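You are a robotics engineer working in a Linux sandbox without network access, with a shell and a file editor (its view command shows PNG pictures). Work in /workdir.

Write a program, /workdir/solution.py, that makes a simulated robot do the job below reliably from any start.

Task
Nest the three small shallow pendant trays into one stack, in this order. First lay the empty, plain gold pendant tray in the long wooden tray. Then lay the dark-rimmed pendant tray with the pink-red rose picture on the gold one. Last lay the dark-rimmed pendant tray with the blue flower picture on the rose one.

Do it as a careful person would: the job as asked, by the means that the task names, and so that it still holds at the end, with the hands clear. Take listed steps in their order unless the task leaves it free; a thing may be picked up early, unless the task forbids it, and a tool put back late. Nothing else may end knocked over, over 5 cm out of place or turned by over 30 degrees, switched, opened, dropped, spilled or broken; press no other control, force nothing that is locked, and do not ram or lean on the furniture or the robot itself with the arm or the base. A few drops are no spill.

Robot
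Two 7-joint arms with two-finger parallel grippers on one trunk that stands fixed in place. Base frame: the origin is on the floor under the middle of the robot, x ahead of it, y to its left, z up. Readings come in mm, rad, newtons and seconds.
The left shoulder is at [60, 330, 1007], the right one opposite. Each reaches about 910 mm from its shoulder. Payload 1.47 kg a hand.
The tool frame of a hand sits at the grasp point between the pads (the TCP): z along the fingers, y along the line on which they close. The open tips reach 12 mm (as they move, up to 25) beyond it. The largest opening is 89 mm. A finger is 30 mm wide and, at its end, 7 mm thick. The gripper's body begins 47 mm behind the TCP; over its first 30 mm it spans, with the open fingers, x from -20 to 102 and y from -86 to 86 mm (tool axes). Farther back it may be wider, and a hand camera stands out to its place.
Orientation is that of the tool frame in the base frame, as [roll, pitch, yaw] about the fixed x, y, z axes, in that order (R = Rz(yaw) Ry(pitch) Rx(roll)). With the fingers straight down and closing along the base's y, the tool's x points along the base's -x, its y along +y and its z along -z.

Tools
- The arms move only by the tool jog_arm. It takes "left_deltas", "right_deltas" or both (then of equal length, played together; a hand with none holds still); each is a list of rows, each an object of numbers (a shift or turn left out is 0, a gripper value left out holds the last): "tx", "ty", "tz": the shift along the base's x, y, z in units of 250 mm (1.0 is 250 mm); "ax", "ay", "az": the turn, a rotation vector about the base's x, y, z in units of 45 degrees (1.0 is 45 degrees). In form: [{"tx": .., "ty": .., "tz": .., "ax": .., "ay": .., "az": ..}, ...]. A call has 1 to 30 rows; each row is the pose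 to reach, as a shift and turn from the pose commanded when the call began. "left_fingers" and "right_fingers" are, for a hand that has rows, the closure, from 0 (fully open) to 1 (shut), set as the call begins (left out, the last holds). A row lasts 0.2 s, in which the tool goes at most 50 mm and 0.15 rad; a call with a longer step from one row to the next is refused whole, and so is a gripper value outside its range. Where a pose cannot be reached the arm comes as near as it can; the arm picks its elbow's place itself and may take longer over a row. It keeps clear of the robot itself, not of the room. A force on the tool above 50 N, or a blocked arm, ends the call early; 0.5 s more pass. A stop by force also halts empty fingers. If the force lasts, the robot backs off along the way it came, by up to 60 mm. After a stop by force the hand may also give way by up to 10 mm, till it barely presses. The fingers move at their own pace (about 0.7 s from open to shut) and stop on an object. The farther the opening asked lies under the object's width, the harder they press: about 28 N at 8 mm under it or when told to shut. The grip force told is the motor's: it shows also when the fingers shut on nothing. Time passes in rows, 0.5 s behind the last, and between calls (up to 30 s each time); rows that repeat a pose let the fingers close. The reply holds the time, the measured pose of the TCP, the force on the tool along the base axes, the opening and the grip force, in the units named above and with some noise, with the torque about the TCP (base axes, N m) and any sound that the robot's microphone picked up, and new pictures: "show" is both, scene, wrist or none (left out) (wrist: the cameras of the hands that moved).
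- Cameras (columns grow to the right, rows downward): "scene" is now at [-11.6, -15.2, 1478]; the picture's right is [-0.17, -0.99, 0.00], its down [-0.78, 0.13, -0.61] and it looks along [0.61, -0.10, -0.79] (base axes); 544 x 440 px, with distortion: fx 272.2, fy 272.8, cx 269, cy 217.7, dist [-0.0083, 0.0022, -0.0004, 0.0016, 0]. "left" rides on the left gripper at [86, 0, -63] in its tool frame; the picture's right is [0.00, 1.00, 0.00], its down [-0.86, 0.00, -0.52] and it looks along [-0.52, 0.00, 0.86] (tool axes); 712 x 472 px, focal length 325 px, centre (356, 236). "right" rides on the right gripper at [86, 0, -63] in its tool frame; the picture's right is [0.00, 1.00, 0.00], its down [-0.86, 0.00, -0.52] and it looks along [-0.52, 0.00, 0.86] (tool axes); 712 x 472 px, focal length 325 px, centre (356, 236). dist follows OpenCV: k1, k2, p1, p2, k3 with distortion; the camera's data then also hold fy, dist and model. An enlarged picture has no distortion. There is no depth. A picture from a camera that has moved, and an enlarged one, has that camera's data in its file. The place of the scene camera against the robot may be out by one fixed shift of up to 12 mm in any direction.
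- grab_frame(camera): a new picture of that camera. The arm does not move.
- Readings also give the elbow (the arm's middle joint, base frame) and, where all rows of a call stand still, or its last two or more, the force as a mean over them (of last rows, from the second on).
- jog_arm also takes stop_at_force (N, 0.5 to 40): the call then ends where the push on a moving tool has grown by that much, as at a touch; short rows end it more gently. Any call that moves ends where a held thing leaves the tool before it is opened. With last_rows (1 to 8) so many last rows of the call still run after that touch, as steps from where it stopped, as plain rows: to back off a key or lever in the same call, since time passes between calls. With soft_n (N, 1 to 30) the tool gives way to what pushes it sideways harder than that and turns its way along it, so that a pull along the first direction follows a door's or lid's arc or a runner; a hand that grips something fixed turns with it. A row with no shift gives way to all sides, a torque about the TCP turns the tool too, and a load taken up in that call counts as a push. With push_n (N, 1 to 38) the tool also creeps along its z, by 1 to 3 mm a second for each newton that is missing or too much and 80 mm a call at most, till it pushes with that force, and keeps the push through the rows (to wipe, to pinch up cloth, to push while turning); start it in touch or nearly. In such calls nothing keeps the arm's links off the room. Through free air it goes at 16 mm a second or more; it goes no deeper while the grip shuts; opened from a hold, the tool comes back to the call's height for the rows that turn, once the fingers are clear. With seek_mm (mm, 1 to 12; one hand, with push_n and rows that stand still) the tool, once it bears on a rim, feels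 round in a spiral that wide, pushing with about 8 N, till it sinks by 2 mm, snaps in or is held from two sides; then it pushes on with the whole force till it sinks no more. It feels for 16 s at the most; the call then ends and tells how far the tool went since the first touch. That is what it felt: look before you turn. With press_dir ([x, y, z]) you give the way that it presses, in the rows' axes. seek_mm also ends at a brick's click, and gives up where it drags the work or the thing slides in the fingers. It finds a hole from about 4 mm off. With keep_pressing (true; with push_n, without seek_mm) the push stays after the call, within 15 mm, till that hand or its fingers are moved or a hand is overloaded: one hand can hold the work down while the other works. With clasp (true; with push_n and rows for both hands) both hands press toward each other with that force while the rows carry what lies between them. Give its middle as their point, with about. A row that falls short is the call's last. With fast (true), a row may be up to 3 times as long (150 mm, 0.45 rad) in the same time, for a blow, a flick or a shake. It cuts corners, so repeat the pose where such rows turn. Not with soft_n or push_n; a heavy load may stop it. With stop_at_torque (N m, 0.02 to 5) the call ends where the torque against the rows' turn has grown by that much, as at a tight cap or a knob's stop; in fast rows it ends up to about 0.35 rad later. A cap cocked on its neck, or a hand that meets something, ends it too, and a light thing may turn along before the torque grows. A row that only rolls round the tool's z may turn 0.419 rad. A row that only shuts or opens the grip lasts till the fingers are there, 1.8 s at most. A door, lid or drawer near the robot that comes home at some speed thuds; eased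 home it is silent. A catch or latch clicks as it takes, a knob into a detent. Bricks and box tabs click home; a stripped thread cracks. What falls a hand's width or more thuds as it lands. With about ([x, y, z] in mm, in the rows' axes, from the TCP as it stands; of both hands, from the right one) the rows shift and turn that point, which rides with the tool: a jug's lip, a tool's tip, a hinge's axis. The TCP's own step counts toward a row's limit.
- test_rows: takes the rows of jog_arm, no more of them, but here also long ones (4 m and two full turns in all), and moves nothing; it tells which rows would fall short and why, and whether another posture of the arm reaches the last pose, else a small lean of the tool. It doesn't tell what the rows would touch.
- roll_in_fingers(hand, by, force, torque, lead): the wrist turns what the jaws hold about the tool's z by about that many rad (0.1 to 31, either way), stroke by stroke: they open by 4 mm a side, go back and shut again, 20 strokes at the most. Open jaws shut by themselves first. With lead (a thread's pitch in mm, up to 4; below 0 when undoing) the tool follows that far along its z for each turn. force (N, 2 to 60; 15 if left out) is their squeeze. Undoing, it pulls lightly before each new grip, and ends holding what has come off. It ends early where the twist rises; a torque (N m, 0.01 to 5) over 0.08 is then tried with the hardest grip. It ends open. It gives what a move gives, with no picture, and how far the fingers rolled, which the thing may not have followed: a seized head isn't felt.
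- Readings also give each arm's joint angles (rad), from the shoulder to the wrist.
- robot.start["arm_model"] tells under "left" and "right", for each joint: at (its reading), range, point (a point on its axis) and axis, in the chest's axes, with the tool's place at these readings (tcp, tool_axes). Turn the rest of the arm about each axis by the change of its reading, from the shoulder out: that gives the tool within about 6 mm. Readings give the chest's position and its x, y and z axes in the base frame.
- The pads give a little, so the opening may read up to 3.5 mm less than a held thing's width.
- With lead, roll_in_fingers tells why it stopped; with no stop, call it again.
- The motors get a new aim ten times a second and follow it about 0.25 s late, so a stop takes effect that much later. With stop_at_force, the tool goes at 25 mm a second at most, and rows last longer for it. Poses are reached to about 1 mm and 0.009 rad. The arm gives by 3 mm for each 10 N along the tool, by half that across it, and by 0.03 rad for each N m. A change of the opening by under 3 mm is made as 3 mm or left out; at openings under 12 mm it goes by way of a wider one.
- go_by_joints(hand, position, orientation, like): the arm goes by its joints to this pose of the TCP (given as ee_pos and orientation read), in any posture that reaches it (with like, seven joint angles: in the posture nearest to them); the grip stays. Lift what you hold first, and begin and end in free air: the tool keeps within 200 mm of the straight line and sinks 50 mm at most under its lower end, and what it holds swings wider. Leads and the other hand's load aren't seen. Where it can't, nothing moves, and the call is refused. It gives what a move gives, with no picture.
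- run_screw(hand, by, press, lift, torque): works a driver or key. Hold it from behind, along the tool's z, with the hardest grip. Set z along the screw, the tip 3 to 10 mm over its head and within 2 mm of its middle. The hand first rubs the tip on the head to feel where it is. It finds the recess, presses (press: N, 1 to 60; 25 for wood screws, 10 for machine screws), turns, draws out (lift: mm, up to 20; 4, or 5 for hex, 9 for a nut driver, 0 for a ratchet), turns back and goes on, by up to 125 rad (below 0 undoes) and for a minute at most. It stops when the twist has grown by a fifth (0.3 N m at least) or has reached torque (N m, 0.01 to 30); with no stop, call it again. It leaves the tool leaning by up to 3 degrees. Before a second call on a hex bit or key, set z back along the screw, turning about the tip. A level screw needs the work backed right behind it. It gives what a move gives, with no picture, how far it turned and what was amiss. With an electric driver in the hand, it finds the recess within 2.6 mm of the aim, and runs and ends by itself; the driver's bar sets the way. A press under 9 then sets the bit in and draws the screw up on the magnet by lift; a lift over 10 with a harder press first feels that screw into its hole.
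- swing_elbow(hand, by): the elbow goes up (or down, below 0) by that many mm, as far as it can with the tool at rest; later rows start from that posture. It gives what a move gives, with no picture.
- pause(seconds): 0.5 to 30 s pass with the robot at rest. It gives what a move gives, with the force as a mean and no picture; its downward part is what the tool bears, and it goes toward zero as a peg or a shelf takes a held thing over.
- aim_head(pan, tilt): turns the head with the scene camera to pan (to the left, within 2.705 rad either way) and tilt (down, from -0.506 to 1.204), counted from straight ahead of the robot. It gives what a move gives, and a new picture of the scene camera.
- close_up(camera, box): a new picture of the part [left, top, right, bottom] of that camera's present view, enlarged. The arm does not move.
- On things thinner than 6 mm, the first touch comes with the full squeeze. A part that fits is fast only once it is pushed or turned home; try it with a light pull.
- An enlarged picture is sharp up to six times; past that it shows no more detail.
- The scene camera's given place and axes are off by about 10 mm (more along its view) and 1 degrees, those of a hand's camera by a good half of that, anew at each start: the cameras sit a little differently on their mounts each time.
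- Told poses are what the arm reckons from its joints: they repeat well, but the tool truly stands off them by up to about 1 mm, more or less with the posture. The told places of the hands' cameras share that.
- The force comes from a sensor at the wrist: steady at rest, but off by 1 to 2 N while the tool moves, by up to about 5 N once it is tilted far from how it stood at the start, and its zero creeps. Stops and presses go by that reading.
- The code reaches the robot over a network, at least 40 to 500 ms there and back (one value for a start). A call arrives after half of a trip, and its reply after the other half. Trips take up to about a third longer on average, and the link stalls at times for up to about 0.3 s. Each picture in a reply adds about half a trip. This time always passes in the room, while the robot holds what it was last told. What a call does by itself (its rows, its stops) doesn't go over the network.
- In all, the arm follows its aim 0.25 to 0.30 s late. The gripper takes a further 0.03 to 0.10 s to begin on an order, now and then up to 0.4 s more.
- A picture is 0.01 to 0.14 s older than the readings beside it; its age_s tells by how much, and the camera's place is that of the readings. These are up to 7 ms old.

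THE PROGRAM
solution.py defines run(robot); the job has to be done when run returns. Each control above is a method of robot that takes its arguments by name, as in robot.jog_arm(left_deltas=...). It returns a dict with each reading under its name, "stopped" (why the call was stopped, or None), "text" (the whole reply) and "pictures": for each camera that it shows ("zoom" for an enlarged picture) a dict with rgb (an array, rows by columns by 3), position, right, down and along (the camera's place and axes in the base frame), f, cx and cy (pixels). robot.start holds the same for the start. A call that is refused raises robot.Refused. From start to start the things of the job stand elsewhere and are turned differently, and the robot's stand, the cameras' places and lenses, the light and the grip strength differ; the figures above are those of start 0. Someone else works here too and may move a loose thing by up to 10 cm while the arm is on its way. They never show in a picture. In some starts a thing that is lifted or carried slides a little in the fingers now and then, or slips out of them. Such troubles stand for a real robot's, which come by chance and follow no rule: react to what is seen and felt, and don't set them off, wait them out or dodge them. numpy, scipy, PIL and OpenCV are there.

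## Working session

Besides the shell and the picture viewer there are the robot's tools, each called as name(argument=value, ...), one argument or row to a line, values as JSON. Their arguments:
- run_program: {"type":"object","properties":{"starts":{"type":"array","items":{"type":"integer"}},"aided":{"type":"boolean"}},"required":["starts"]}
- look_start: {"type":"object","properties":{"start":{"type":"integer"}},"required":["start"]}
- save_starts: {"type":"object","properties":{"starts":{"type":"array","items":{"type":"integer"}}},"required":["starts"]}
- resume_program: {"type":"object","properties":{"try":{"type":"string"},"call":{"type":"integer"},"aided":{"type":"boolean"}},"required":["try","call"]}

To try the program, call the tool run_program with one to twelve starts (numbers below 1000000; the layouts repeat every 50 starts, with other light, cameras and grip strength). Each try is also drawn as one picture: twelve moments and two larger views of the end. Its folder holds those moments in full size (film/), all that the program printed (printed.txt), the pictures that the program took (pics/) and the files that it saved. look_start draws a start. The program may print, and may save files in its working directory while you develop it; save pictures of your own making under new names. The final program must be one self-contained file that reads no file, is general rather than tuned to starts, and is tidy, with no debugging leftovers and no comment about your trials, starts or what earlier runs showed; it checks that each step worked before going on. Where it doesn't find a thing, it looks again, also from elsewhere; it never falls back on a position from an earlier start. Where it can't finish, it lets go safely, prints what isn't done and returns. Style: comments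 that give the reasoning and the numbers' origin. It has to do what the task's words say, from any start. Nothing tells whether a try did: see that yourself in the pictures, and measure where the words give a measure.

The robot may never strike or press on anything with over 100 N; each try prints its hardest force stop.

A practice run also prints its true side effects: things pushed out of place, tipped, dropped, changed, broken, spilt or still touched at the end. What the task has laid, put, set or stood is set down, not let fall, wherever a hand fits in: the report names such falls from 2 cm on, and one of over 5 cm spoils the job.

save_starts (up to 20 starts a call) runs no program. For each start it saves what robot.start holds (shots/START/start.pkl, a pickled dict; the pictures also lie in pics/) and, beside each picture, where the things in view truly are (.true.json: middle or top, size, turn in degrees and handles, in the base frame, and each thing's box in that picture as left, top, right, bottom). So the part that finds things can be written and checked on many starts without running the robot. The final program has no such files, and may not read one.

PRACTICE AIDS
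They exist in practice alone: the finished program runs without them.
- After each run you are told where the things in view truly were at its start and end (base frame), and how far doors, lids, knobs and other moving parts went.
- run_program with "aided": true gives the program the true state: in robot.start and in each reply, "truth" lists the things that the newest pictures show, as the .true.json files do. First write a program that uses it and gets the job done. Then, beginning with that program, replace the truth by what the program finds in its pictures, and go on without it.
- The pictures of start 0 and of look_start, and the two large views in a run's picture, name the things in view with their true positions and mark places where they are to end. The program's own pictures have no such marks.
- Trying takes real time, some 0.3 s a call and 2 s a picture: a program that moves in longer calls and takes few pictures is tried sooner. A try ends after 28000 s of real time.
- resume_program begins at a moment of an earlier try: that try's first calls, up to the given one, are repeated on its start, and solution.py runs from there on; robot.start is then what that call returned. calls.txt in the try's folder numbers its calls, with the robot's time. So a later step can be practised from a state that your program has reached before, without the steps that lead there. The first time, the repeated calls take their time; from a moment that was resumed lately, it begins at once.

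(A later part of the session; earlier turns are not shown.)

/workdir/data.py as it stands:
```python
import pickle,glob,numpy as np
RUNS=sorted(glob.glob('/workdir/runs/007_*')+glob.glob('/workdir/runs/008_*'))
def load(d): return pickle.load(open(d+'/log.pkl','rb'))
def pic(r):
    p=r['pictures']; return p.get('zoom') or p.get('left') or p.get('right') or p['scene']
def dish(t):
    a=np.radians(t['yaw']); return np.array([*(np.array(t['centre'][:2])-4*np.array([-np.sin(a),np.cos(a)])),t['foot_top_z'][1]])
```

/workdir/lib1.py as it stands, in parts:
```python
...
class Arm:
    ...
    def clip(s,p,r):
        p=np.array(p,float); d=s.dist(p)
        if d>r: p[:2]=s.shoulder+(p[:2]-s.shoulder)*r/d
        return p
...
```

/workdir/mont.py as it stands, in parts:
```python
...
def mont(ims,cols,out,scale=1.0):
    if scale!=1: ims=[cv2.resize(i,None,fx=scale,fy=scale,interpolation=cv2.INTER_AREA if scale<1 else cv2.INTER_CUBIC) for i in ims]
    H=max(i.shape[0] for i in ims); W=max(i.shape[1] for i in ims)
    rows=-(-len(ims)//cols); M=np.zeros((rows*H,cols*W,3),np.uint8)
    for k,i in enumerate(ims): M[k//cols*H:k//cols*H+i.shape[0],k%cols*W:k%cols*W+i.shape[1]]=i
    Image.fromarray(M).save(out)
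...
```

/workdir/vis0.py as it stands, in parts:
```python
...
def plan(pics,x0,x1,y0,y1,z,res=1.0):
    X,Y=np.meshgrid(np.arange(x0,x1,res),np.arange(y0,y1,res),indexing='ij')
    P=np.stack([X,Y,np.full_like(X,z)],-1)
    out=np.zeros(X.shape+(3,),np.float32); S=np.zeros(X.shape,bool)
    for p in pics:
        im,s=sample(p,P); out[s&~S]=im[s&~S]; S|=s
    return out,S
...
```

View /workdir/start0/pics/000_scene.png

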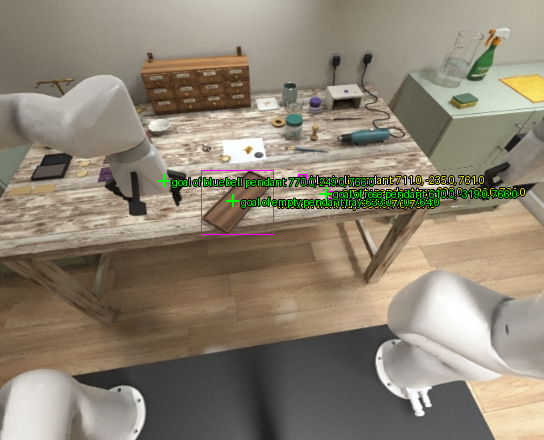

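```bash
cd /workdir; cat > /tmp/m1.py <<'E'
import sys; sys.path.insert(0,'/workdir')
from data import *; from mont import mont
ims=[]
for d in RUNS[:4]:
    L=load(d)
    print(d,[t for t,_,_ in L])
    for tag in ['high','low','touch','sight','placed']:
        for t,r,k in L:
            if t==tag and k.get('name')=='rose pendant': ims.append(pic(r)['rgb']); break
mont(ims,5,'v/a.png',0.5)
E
python3 /tmp/m1.py
```

```text
/workdir/runs/007_start1 ['head', 'tile', 'tile', 'tile', 'tray', 'high', 'highz', 'low', 'lowz', 'touch', 'touchz', 'sight', 'sightz', 'lost', 'high', 'highz', 'low', 'lowz', 'touch', 'touchz', 'sight', 'sightz', 'placed', 'placedz', 'high', 'highz', 'low', 'lowz', 'touch', 'touchz', 'sight', 'sightz', 'lost', 'high', 'highz', 'low', 'lowz', 'touch', 'touchz', 'sight', 'sightz', 'placed', 'placedz', 'high', 'highz', 'low', 'lowz', 'touch', 'touchz', 'sight', 'sightz', 'placed', 'placedz', 'high', 'highz', 'low', 'lowz', 'touch', 'touchz', 'sight', 'sightz', 'placed', 'placedz', 'high', 'highz', 'low', 'lowz', 'touch', 'touchz', 'sight', 'sightz', 'placed', 'placedz', 'end']
/workdir/runs/007_start15 ['head', 'tile', 'tile', 'tile', 'tray', 'high', 'highz', 'draglook', 'draglookz', 'dragged', 'high', 'highz', 'low', 'lowz', 'touch', 'touchz', 'sight', 'sightz', 'lost', 'high', 'highz', 'low', 'lowz', 'touch', 'touchz', 'sight', 'sightz', 'placed', 'placedz', 'high', 'highz', 'draglook', 'draglookz', 'dragged', 'high', 'highz', 'draglook', 'draglookz', 'dragged', 'high', 'highz', 'draglook', 'draglookz', 'dragged', 'high', 'highz', 'draglook', 'draglookz', 'dragged', 'high', 'highz', 'draglook', 'draglookz', 'dragged', 'high', 'highz', 'draglook', 'draglookz', 'dragged', 'high', 'highz', 'low', 'lowz', 'touch', 'touchz', 'sight', 'lost', 'high', 'highz',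 'low', 'lowz', 'touch', 'touchz', 'sight', 'sightz', 'lost', 'high', 'highz', 'low', 'lowz', 'touch', 'touchz', 'sight', 'sightz', 'lost', 'high', 'highz', 'low', 'lowz', 'touch', 'touchz', 'sight', 'sightz', 'placed', 'placedz', 'end']
/workdir/runs/008_start10 ['head', 'tile', 'tile', 'tile', 'tray', 'high', 'highz', 'low', 'lowz', 'high', 'highz', 'low', 'lowz', 'touch', 'touchz', 'sight', 'sightz', 'placed', 'placedz', 'high', 'highz', 'low', 'lowz', 'touch', 'touchz', 'sight', 'sightz', 'placed', 'placedz', 'high', 'highz', 'low', 'lowz', 'touch', 'touchz', 'sight', 'sightz', 'placed', 'placedz', 'high', 'highz', 'low', 'lowz', 'touch', 'touchz', 'sight', 'sightz', 'placed', 'placedz', 'end']
/workdir/runs/008_start14 ['head', 'tile', 'tile', 'tile', 'tray', 'high', 'highz', 'low', 'lowz', 'touch', 'touchz', 'sight', 'sightz', 'placed', 'placedz', 'high', 'highz', 'low', 'lowz', 'high', 'highz', 'low', 'lowz', 'touch', 'touchz', 'sight', 'sightz', 'placed', 'placedz', 'high', 'highz', 'low', 'lowz', 'touch', 'touchz', 'sight', 'sightz', 'placed', 'placedz', 'high', 'highz', 'low', 'lowz', 'touch', 'touchz', 'sight', 'sightz', 'placed', 'placedz', 'high', 'highz', 'low', 'lowz', 'touch', 'touchz', 'high', 'highz', 'low', 'lowz', 'touch', 'touchz', 'high', 'highz', 'low', 'lowz', 'touch', 'touchz', 'high', 'highz', 'low', 'lowz', 'touch', 'touchz', 'high', 'highz', 'low', 'lowz', 'touch', 'touchz', 'high', 'highz', 'low', 'lowz', 'touch', 'touchz', 'sight', 'sightz', 'placed', 'placedz', 'high', 'highz', 'low', 'lowz', 'touch', 'touchz', 'sight', 'sightz', 'placed', 'placedz', 'high', 'highz', 'low', 'lowz', 'touch', 'touchz', 'sight', 'sightz', 'placed', 'placedz', 'high', 'highz', 'low', 'lowz', 'touch', 'touchz', 'sight', 'sightz', 'placed', 'placedz', 'high', 'highz',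 'low', 'lowz', 'touch', 'touchz', 'sight', 'sightz', 'placed', 'placedz', 'end']
```

View /workdir/v/a.png

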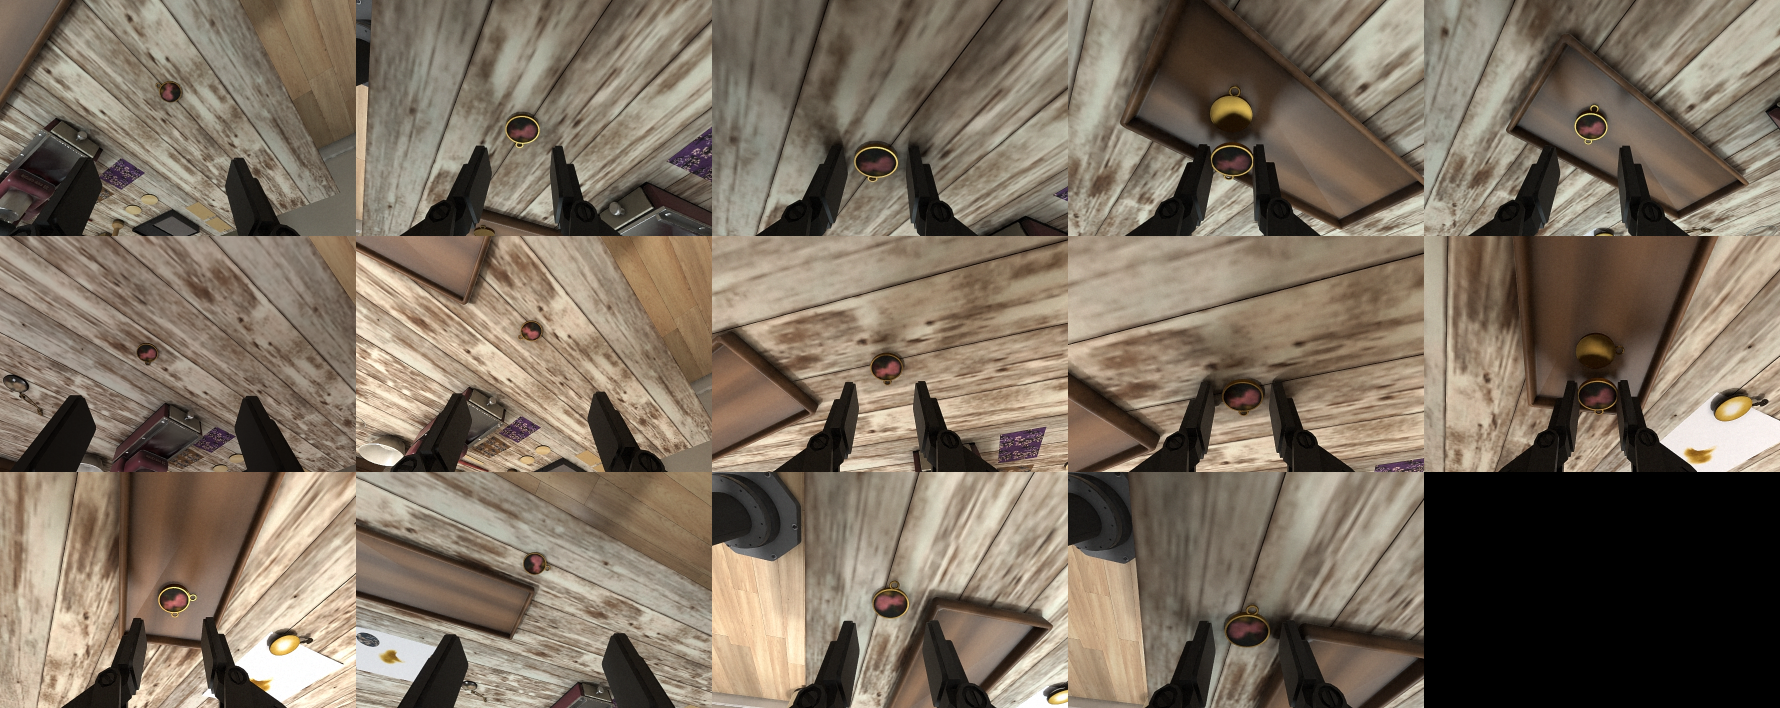

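```bash
cd /workdir; cat > /tmp/m1.py <<'E'
import sys; sys.path.insert(0,'/workdir')
from data import *; from mont import mont
import cv2
for name,out in [('empty pendant tray','v/a.png'),('bluebell pendant','v/b.png')]:
  ims=[]
  for d in RUNS:
    L=load(d)
    for tag in ['highz','lowz','touchz','sightz','placedz']:
        for t,r,k in L[::-1]:
            if t==tag and k.get('name')==name: ims.append(cv2.resize(pic(r)['rgb'],(300,200),interpolation=cv2.INTER_AREA)); break
  mont(ims,5,out,1)
print(pic(r).keys(), pic(r)['rgb'].shape)
E
python3 /tmp/m1.py
```

```text
dict_keys(['position', 'right', 'down', 'along', 'f', 'cx', 'cy', 'age_s', 'rgb']) (472, 712, 3)
```

View /workdir/v/a.png

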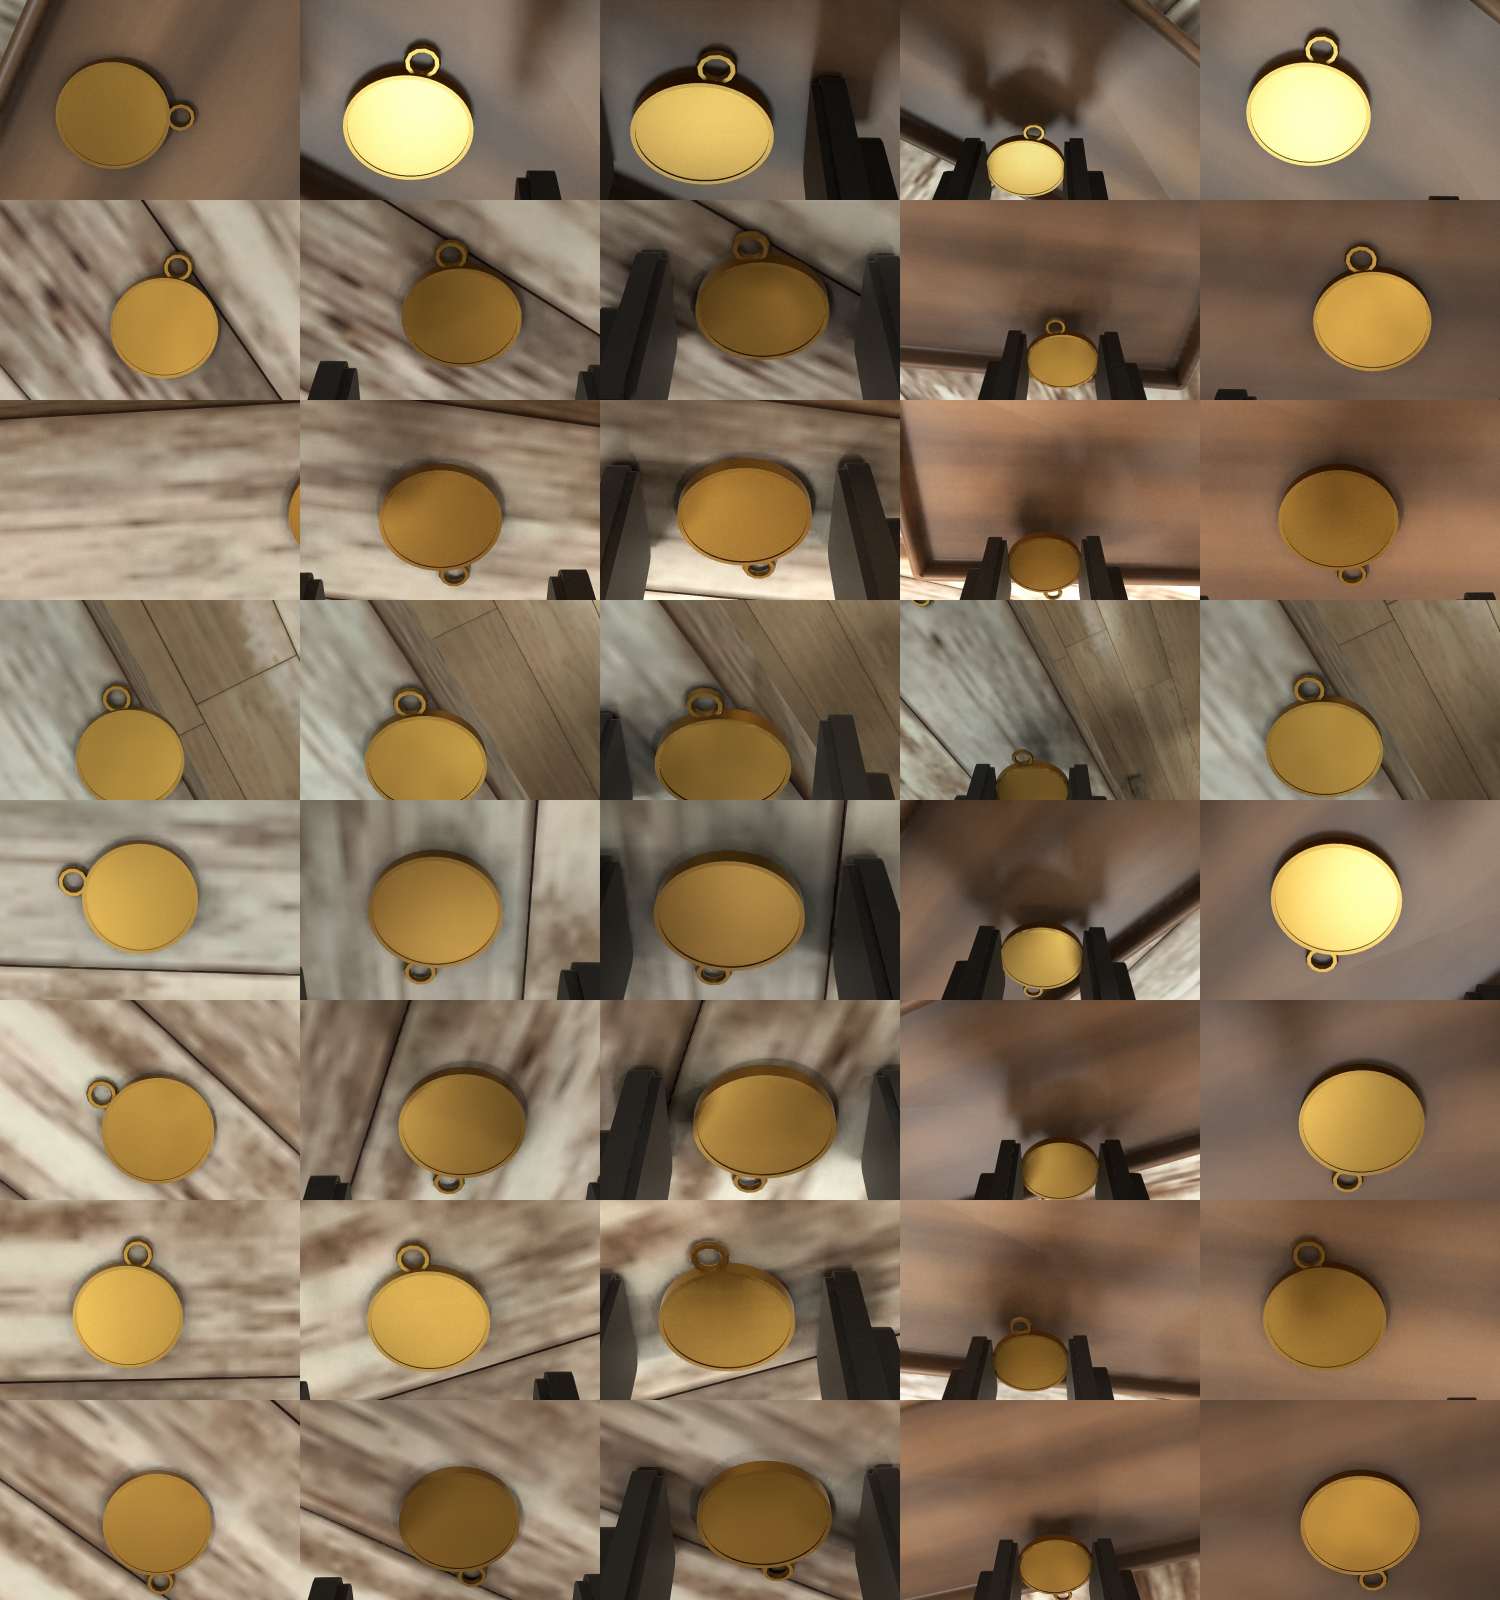

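View /workdir/v/b.png

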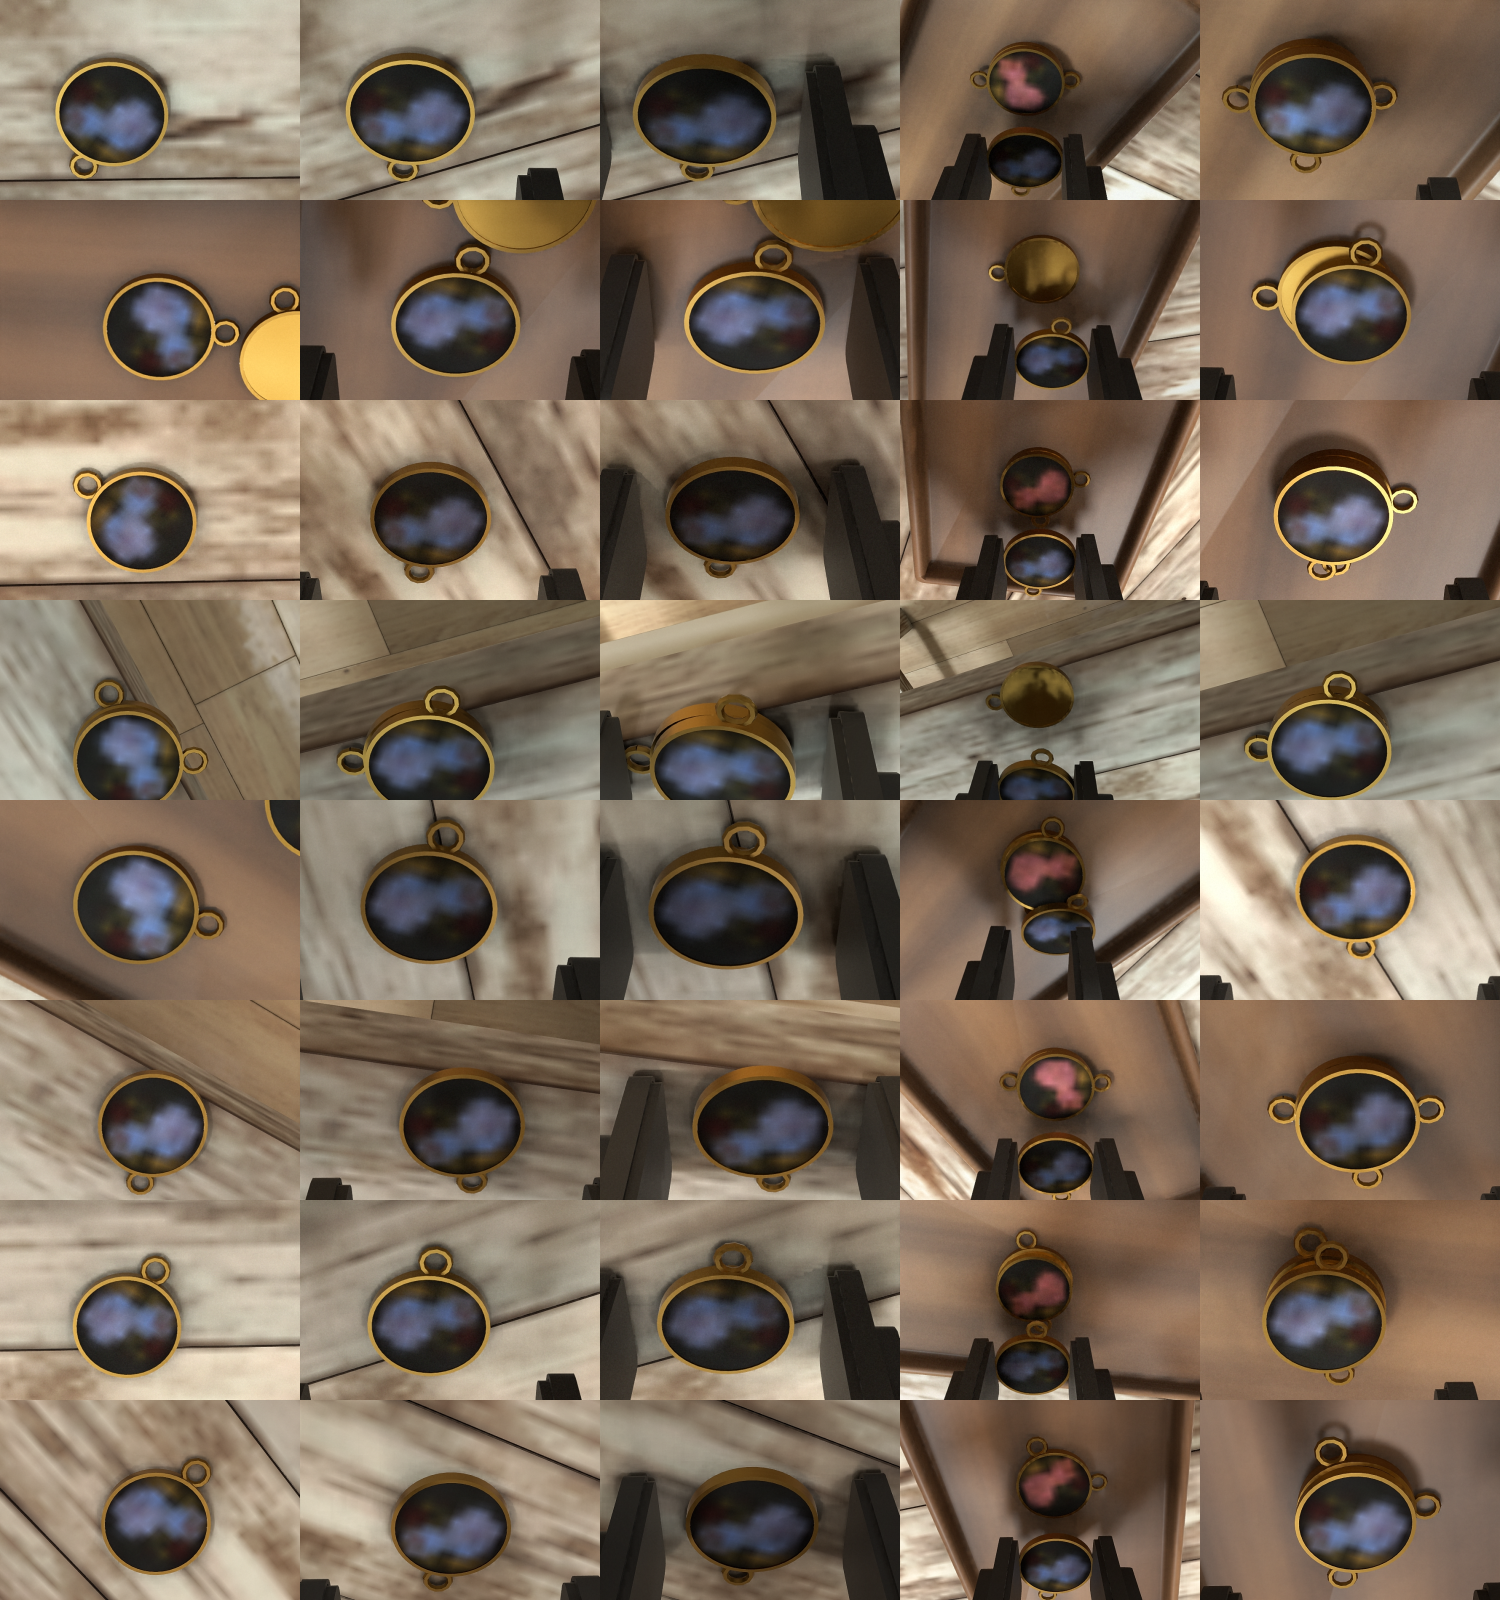

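```bash
cd /workdir; cat > /tmp/m2.py <<'E'
import json,glob,numpy as np
S=np.array([[60,330],[60,-330]])
for s in range(20):
    T={}
    for f in glob.glob(f'shots/{s}/**/*.true.json',recursive=True):
        j=json.load(open(f))
        for t in (j if isinstance(j,list) else j.get('things',j)): T[t['name']]=t
    if s==0: print({k:{a:b for a,b in v.items() if a!='box'} for k,v in T.items()})
    w=T['work tray']; c=np.array(w['top'][:2]); a=np.radians(w['yaw']); ax=np.array([np.cos(a),np.sin(a)]); ac=np.array([-ax[1],ax[0]])
    out=[]
    for L,W in ((70,0),(85,12)):
        P=np.array([c+t*ax+u*ac for t in range(-L,L+1,5) for u in range(-W,W+1,3)])
        D=np.linalg.norm(P[:,None]-S,axis=2); k=D.max(1).argmin(); out.append(D[k].round())
    print(s,c,w['yaw'],*out,[(n[:4],np.linalg.norm(np.array(T[n]['centre'][:2])-S,axis=1).round().astype(int).tolist()) for n in ['empty pendant tray','rose pendant','bluebell pendant'] if n in T])
E
python3 /tmp/m2.py; grep -n "" runs/009_start8/printed.txt | head -30
```

```text
{'empty pendant tray': {'name': 'empty pendant tray', 'centre': [608.0, -322.0, 761.0], 'size': [32.0, 40.0, 3.0], 'yaw': 146.0, 'tilt': 0, 'foot_top_z': [760.0, 763.0]}, 'work tray': {'name': 'work tray', 'top': [633.0, 7.0, 764.0], 'size': [260.0, 100.0], 'yaw': 138.0}, 'rose pendant': {'name': 'rose pendant', 'centre': [774.0, 250.0, 761.0], 'size': [32.0, 40.0, 3.0], 'yaw': -66.0, 'tilt': 0, 'foot_top_z': [760.0, 763.0]}, 'bluebell pendant': {'name': 'bluebell pendant', 'centre': [711.0, -235.0, 761.0], 'size': [32.0, 40.0, 3.0], 'yaw': -145.0, 'tilt': 0, 'foot_top_z': [760.0, 763.0]}, 'wooden work tray': {'name': 'wooden work tray', 'centre': [633.0, 7.0, 767.0], 'size': [270.0, 110.0, 14.0], 'yaw': 138.0, 'tilt': 0, 'foot_top_z': [760.0, 774.0]}}
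0 [633.   7.] 138.0 [590. 647.] [572. 632.] [('empt', [852, 548]), ('rose', [718, 920]), ('blue', [862, 658])]
1 [709. 223.] 1.0 [589. 800.] [577. 781.] [('empt', [883, 661]), ('rose', [547, 924]), ('blue', [863, 569])]
2 [703.  70.] -100.0 [711. 712.] [702. 700.] [('empt', [649, 560]), ('rose', [708, 1008]), ('blue', [849, 683])]
3 [680. -72.] -84.0 [697. 695.] [684. 686.] [('empt', [933, 680]), ('rose', [691, 792]), ('blue', [891, 487])]
4 [669.  77.] -83.0 [697. 704.] [690. 691.] [('empt', [726, 566]), ('rose', [632, 1023]), ('blue', [611, 533])]
5 [619.  67.] -91.0 [647. 649.] [637. 639.] [('empt', [822, 764]), ('rose', [685, 870]), ('blue', [780, 481])]
6 [623. 142.] 88.0 [617. 690.] [612. 671.] [('empt', [859, 673]), ('rose', [624, 942]), ('blue', [752, 733])]
7 [633. 131.] -62.0 [660. 726.] [664. 712.] [('empt', [919, 573]), ('rose', [629, 965]), ('blue', [891, 617])]
8 [600. -29.] -4.0 [589. 561.] [569. 556.] [('empt', [893, 592]), ('rose', [500, 811]), ('blue', [758, 518])]
9 [576.  27.] 97.0 [614. 616.] [605. 605.] [('empt', [897, 625]), ('rose', [535, 887]), ('blue', [793, 563])]
10 [627. 158.] -73.0 [634. 723.] [635. 707.] [('empt', [624, 499]), ('rose', [554, 907]), ('blue', [859, 648])]
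11 [594. 178.] -169.0 [494. 679.] [487. 660.] [('empt', [557, 570]), ('rose', [628, 906]), ('blue', [735, 516])]
12 [638. 153.] -86.0 [633. 714.] [629. 696.] [('empt', [631, 525]), ('rose', [505, 895]), ('blue', [892, 473])]
13 [671. -98.] -12.0 [682. 596.] [663. 591.] [('empt', [798, 572]), ('rose', [783, 895]), ('blue', [980, 597])]
14 [739.  61.] -87.0 [757. 758.] [747. 747.] [('empt', [651, 626]), ('rose', [603, 775]), ('blue', [755, 560])]
15 [705. -25.] -25.0 [666. 671.] [652. 653.] [('empt', [896, 752]), ('blue', [983, 766])]
16 [685. -21.] 131.0 [651. 683.] [633. 669.] [('empt', [902, 644]), ('rose', [615, 946]), ('blue', [894, 743])]
17 [633.  43.] -74.0 [672. 672.] [660. 661.] [('empt', [773, 619]), ('rose', [442, 870]), ('blue', [876, 559])]
18 [605. -28.] 19.0 [612. 554.] [594. 542.] [('empt', [876, 572]), ('rose', [652, 893]), ('blue', [902, 649])]
19 [651. 120.] 71.0 [632. 686.] [622. 666.] [('empt', [863, 646]), ('rose', [676, 1008]), ('blue', [725, 569])]
1:start [569.0, -232.0, 761.0] 104.0 0
2:  gap 31.7
3:held 45 [570.0, -233.0, 784.0] 117.0 0
4:down [569.0, -233.0, 761.0] 117.0 0
5:  gap 30.8
6:held 65 [568.0, -232.0, 781.0] 125.0 6
7:down [569.0, -230.0, 761.0] 125.0 0
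8:  gap 22.3
9:held 90 [562.0, -236.0, 761.0] 123.0 0
10:down [562.0, -236.0, 761.0] 123.0 0
11:  gap 32.0
12:dropped at 62 [593.0, -97.0, 768.0] 134.0 31
13:  across 65.35007143196734
14:  touch [ 595.1756241  -101.29956725  769.50061689]
15:  end [ 592.52962751 -146.47982878  759.50034421]
16:slid [593.0, -97.0, 768.0] 133.0 30
17:  gap 22.0
18:missed [594.0, -107.0, 768.0] 121.0 28
19:  gap 22.0
20:missed [599.0, -121.0, 761.0] 112.0 0
21:  gap 22.0
22:missed [600.0, -134.0, 761.0] 103.0 0
23:dropped at 57 [600.0, -134.0, 761.0] 103.0 0
24:  across 103.57473845839061
25:  touch [ 603.38023161 -139.14178504  762.60019652]
26:  end [ 600.54508374 -184.88115769  762.40070347]
27:slid [599.0, -168.0, 761.0] 99.0 0
28:  gap 32.0
29:dropped at 48 [592.0, -78.0, 765.0] 107.0 0
30:  across 48.005218454503186
```

```bash
mkdir -p /workdir/dev && cd /workdir && cat > dev/vision.py <<'E'
import cv2
import numpy as np
from scipy.optimize import least_squares, minimize
from scipy.spatial.transform import Rotation

TABLE = 760.0
RADIUS, PICTURE_RADIUS, THICK = 16.0, 15.0, 3.0
EYELET_AT, EYELET_RADIUS = 20.0, 3.5
TRAY_HALF = np.array([135.0, 55.0])
WALL, WALL_TOP, TRAY_FLOOR = 5.0, 774.0, 764.0
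GOLD, ROSE, BLUE = "gold", "rose", "blue"


def heading(degrees):
    a = np.radians(degrees)
    return np.stack([np.cos(a), np.sin(a)], -1)


def point(xy, z):
    xy = np.asarray(xy, float)[..., :2]
    return np.concatenate([xy, np.broadcast_to(z, xy.shape[:-1])[..., None]], -1)


class View:
    def __init__(self, picture, place=None, axes=None):
        self.rgb = np.asarray(picture["rgb"], np.float32)
        self.place = np.array(picture["position"], float) if place is None else place
        self.axes = np.array([picture[k] for k in ("right", "down", "along")], float) if axes is None else axes
        self.focal = np.array([picture["f"], picture.get("fy", picture["f"])])
        self.middle = np.array([picture["cx"], picture["cy"]])
        self.size = np.array(self.rgb.shape[1::-1])

    def pixels(self, points):
        local = (points - self.place) @ self.axes.T
        return self.middle + self.focal * local[..., :2] / np.maximum(local[..., 2:], 1e-3)

    def colours(self, points):
        at = (self.pixels(points) - 0.5).astype(np.float32)
        seen = ((at >= 0) & (at <= self.size - 1)).all(-1)
        at = np.clip(at, 0, self.size - 1).astype(np.float32)
        return cv2.remap(self.rgb, at, None, cv2.INTER_LINEAR), seen

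    def on_plane(self, points, origin, normal):
        rays = points - self.place
        return self.place + rays * (((origin - self.place) @ normal) / (rays @ normal))[..., None]


def tints(rgb):
    r, g, b = np.moveaxis(np.log(rgb + 8), -1, 0)
    return g - b, r - g, (r + g + b) / 3


def likeness(rgb, kind):
    yellow, red, _ = tints(rgb)
    if kind == GOLD:
        return np.clip((yellow - np.abs(red) - 0.1) / 0.35, 0, 1)
    if kind == ROSE:
        return np.clip((red - yellow - 0.25) / 0.3, 0, 1)
    return np.clip((-yellow - 0.05) / 0.2, 0, 1) * (red < 0.1)


class Plan:
    def __init__(self, views, low, high, z, step):
        self.low, self.step = np.array(low, float), step
        self.xy = np.stack(np.meshgrid(*(np.arange(a, b, step) for a, b in zip(low, high)), indexing="ij"), -1)
        self.rgb = np.zeros(self.xy.shape[:2] + (3,), np.float32)
        self.seen = np.zeros(self.xy.shape[:2], bool)
        for view in views:
            rgb, seen = view.colours(point(self.xy, z))
            self.rgb[seen & ~self.seen] = rgb[seen & ~self.seen]
            self.seen |= seen

    def mean(self, values, shape, reach):
        """Mean of values over a shape (a test on offsets in mm) round every cell, and the share of it seen."""
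        ticks = np.arange(-int(reach / self.step), int(reach / self.step) + 1) * self.step
        kernel = shape(np.stack(np.meshgrid(ticks, ticks, indexing="ij"), -1)).astype(np.float32)
        kernel /= kernel.sum()
        total, share = (cv2.filter2D((a * self.seen).astype(np.float32), -1, kernel, borderType=cv2.BORDER_CONSTANT)
                        for a in (values, 1))
        return total / np.maximum(share, 0.05), share

    def ring_mean(self, values, inner, outer):
        return self.mean(values, lambda d: np.abs(np.linalg.norm(d, axis=-1) - (inner + outer) / 2) <= (outer - inner) / 2, outer)


def blobs(plan, kind):
    like = likeness(plan.rgb, kind)
    inside, share = plan.ring_mean(like, 0, 14 if kind == GOLD else 11)
    score = inside - plan.ring_mean(like, 19, 25)[0]
    if kind != GOLD:
        light = tints(plan.rgb)[2]
        dark = plan.ring_mean(light, 18, 24)[0] - plan.ring_mean(light, 11, 14)[0]
        score = 2 * np.maximum(score, 0) * np.clip(0.4 + dark, 0, 1)
    score[share < 0.8] = 0
    found = []
    while score.max() > 0.15 and len(found) < 6:
        best = np.unravel_index(score.argmax(), score.shape)
        found.append((float(score[best]), plan.xy[best]))
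        score[np.linalg.norm(plan.xy - plan.xy[best], axis=-1) < 25] = 0
    return found
E
cat > /tmp/t1.py <<'E'
import sys,time; sys.path[:0]=['/workdir','/workdir/dev']
from data import *; from vision import *; from mont import mont
N={'gold':'empty pendant tray','rose':'rose pendant','blue':'bluebell pendant'}
ims=[]
for d in RUNS:
    L=load(d); T={t['name']:t for t in L[0][1]['truth']}
    V=[View(pic(r)) for t,r,k in L if t=='tile']
    t0=time.time()
    pl=Plan([V[1],V[0],V[2]],(430,-700),(980,700),762,2.0)
    print(d)
    for kind in N:
        c=dish(T[N[kind]])[:2] if N[kind] in T else np.zeros(2)
        print('  ',kind,[(round(s,2),*(p-c).astype(int).tolist()) for s,p in blobs(pl,kind)])
    print(time.time()-t0)
    ims.append(pl.rgb[::-1,::-1].astype(np.uint8))
mont(ims,2,'/workdir/v/a.png',1.3)
E
python3 /tmp/t1.py
```

```text
/workdir/runs/007_start1
   gold [(0.98, 25, 19), (0.82, 171, 233), (0.48, 141, 55), (0.36, 127, 331), (0.26, 145, 235), (0.2, 133, 901)]
   rose [(0.99, 205, 128), (0.91, 241, 130), (0.83, 33, 38), (0.75, 205, 94), (0.69, 241, 100), (0.66, 335, 2)]
   blue [(1.16, 24, 19), (0.54, 208, 43), (0.54, 222, 77), (0.34, 188, -18), (0.32, 198, 15), (0.18, 206, 247)]
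0.2738661766052246
/workdir/runs/007_start15
   gold [(0.9, 0, 3), (0.84, 155, 179), (0.5, 127, 5), (0.36, 113, 277), (0.22, 171, 837), (0.19, 115, 829)]
   rose [(0.94, 78, 264), (0.83, 6, 10), (0.78, 176, 140), (0.78, 114, 268), (0.69, 78, 232), (0.68, 116, 236)]
   blue [(0.84, -2, 0), (0.35, 83, 68), (0.33, 81, 42), (0.22, 69, 20), (0.21, 65, -5), (0.17, 95, 90)]
0.27452516555786133
/workdir/runs/008_start10
   gold [(0.98, -18, 2), (0.85, 313, 106), (0.49, 275, 198), (0.48, 453, -265), (0.42, 291, -61), (0.27, 447, -39)]
   rose [(0.85, 126, 151), (0.81, -21, -8), (0.76, 160, 153), (0.66, 128, 125), (0.66, 156, 123), (0.63, 346, 47)]
   blue [(0.79, -27, 3), (0.35, 70, 3), (0.33, 80, 33), (0.18, 62, -20), (0.17, 54, -48)]
0.24378204345703125
/workdir/runs/008_start14
   gold [(0.98, 1, -31), (0.82, 349, -23), (0.42, 323, -197), (0.38, 309, 74), (0.24, 315, 620), (0.2, -98, -459)]
   rose [(0.85, 269, 345), (0.8, 269, 317), (0.8, 233, 343), (0.79, 3, -30), (0.63, 233, 317), (0.37, 295, 317)]
   blue [(0.85, -4, -33), (0.34, 319, -55), (0.33, 307, -87), (0.19, 299, -111), (0.17, 289, -143)]
0.24264240264892578
/workdir/runs/008_start2
   gold [(0.99, 13, 6), (0.84, 361, 84), (0.46, 337, -89), (0.35, 315, 184), (0.21, 309, 738), (0.18, 371, 744)]
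   rose [(0.86, 193, 70), (0.84, 95, 194), (0.84, 59, 192), (0.75, 13, 16), (0.64, 59, 164), (0.6, 95, 166)]
   blue [(0.93, 20, 9), (0.36, 168, -4), (0.31, 156, -36), (0.2, 148, -60), (0.2, 140, -94)]
0.2438063621520996
/workdir/runs/008_start3
   gold [(0.91, 14, -14), (0.84, 186, 233), (0.36, 144, 331), (0.33, 158, 59), (0.19, 154, 881), (0.17, -255, -182)]
   rose [(0.94, 128, 380), (0.84, 24, -15), (0.83, 164, 382), (0.72, 128, 348), (0.64, 164, 354), (0.48, 190, 354)]
   blue [(0.93, 11, -8), (0.49, 341, 113), (0.44, 355, 147), (0.26, 333, 89), (0.21, 325, 65)]
0.24480080604553223
/workdir/runs/008_start4
   gold [(0.99, 13, -10), (0.84, 269, 141), (0.5, 243, -32), (0.36, 225, 241), (0.19, 225, 795), (0.19, 245, 149)]
   rose [(0.87, 107, 67), (0.86, 235, -52), (0.8, 143, 71), (0.79, 17, 1), (0.68, 143, 39), (0.67, 109, 37)]
   blue [(1.04, 10, -8), (0.44, 308, -158), (0.37, 300, -182), (0.26, 292, -206), (0.24, 284, -240)]
0.24473333358764648
/workdir/runs/008_start8
   gold [(0.96, -8, -7), (0.84, 199, 276), (0.43, 169, 102), (0.41, 157, 374), (0.22, 111, 1026), (0.21, 167, 926)]
   rose [(0.94, 334, 66), (0.89, 206, 194), (0.83, 2, -5), (0.8, 242, 196), (0.73, 240, 166), (0.71, 206, 162)]
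   blue [(1.05, -8, -8), (0.46, 239, -34), (0.44, 227, -70), (0.27, 211, -110)]
0.23989129066467285
```

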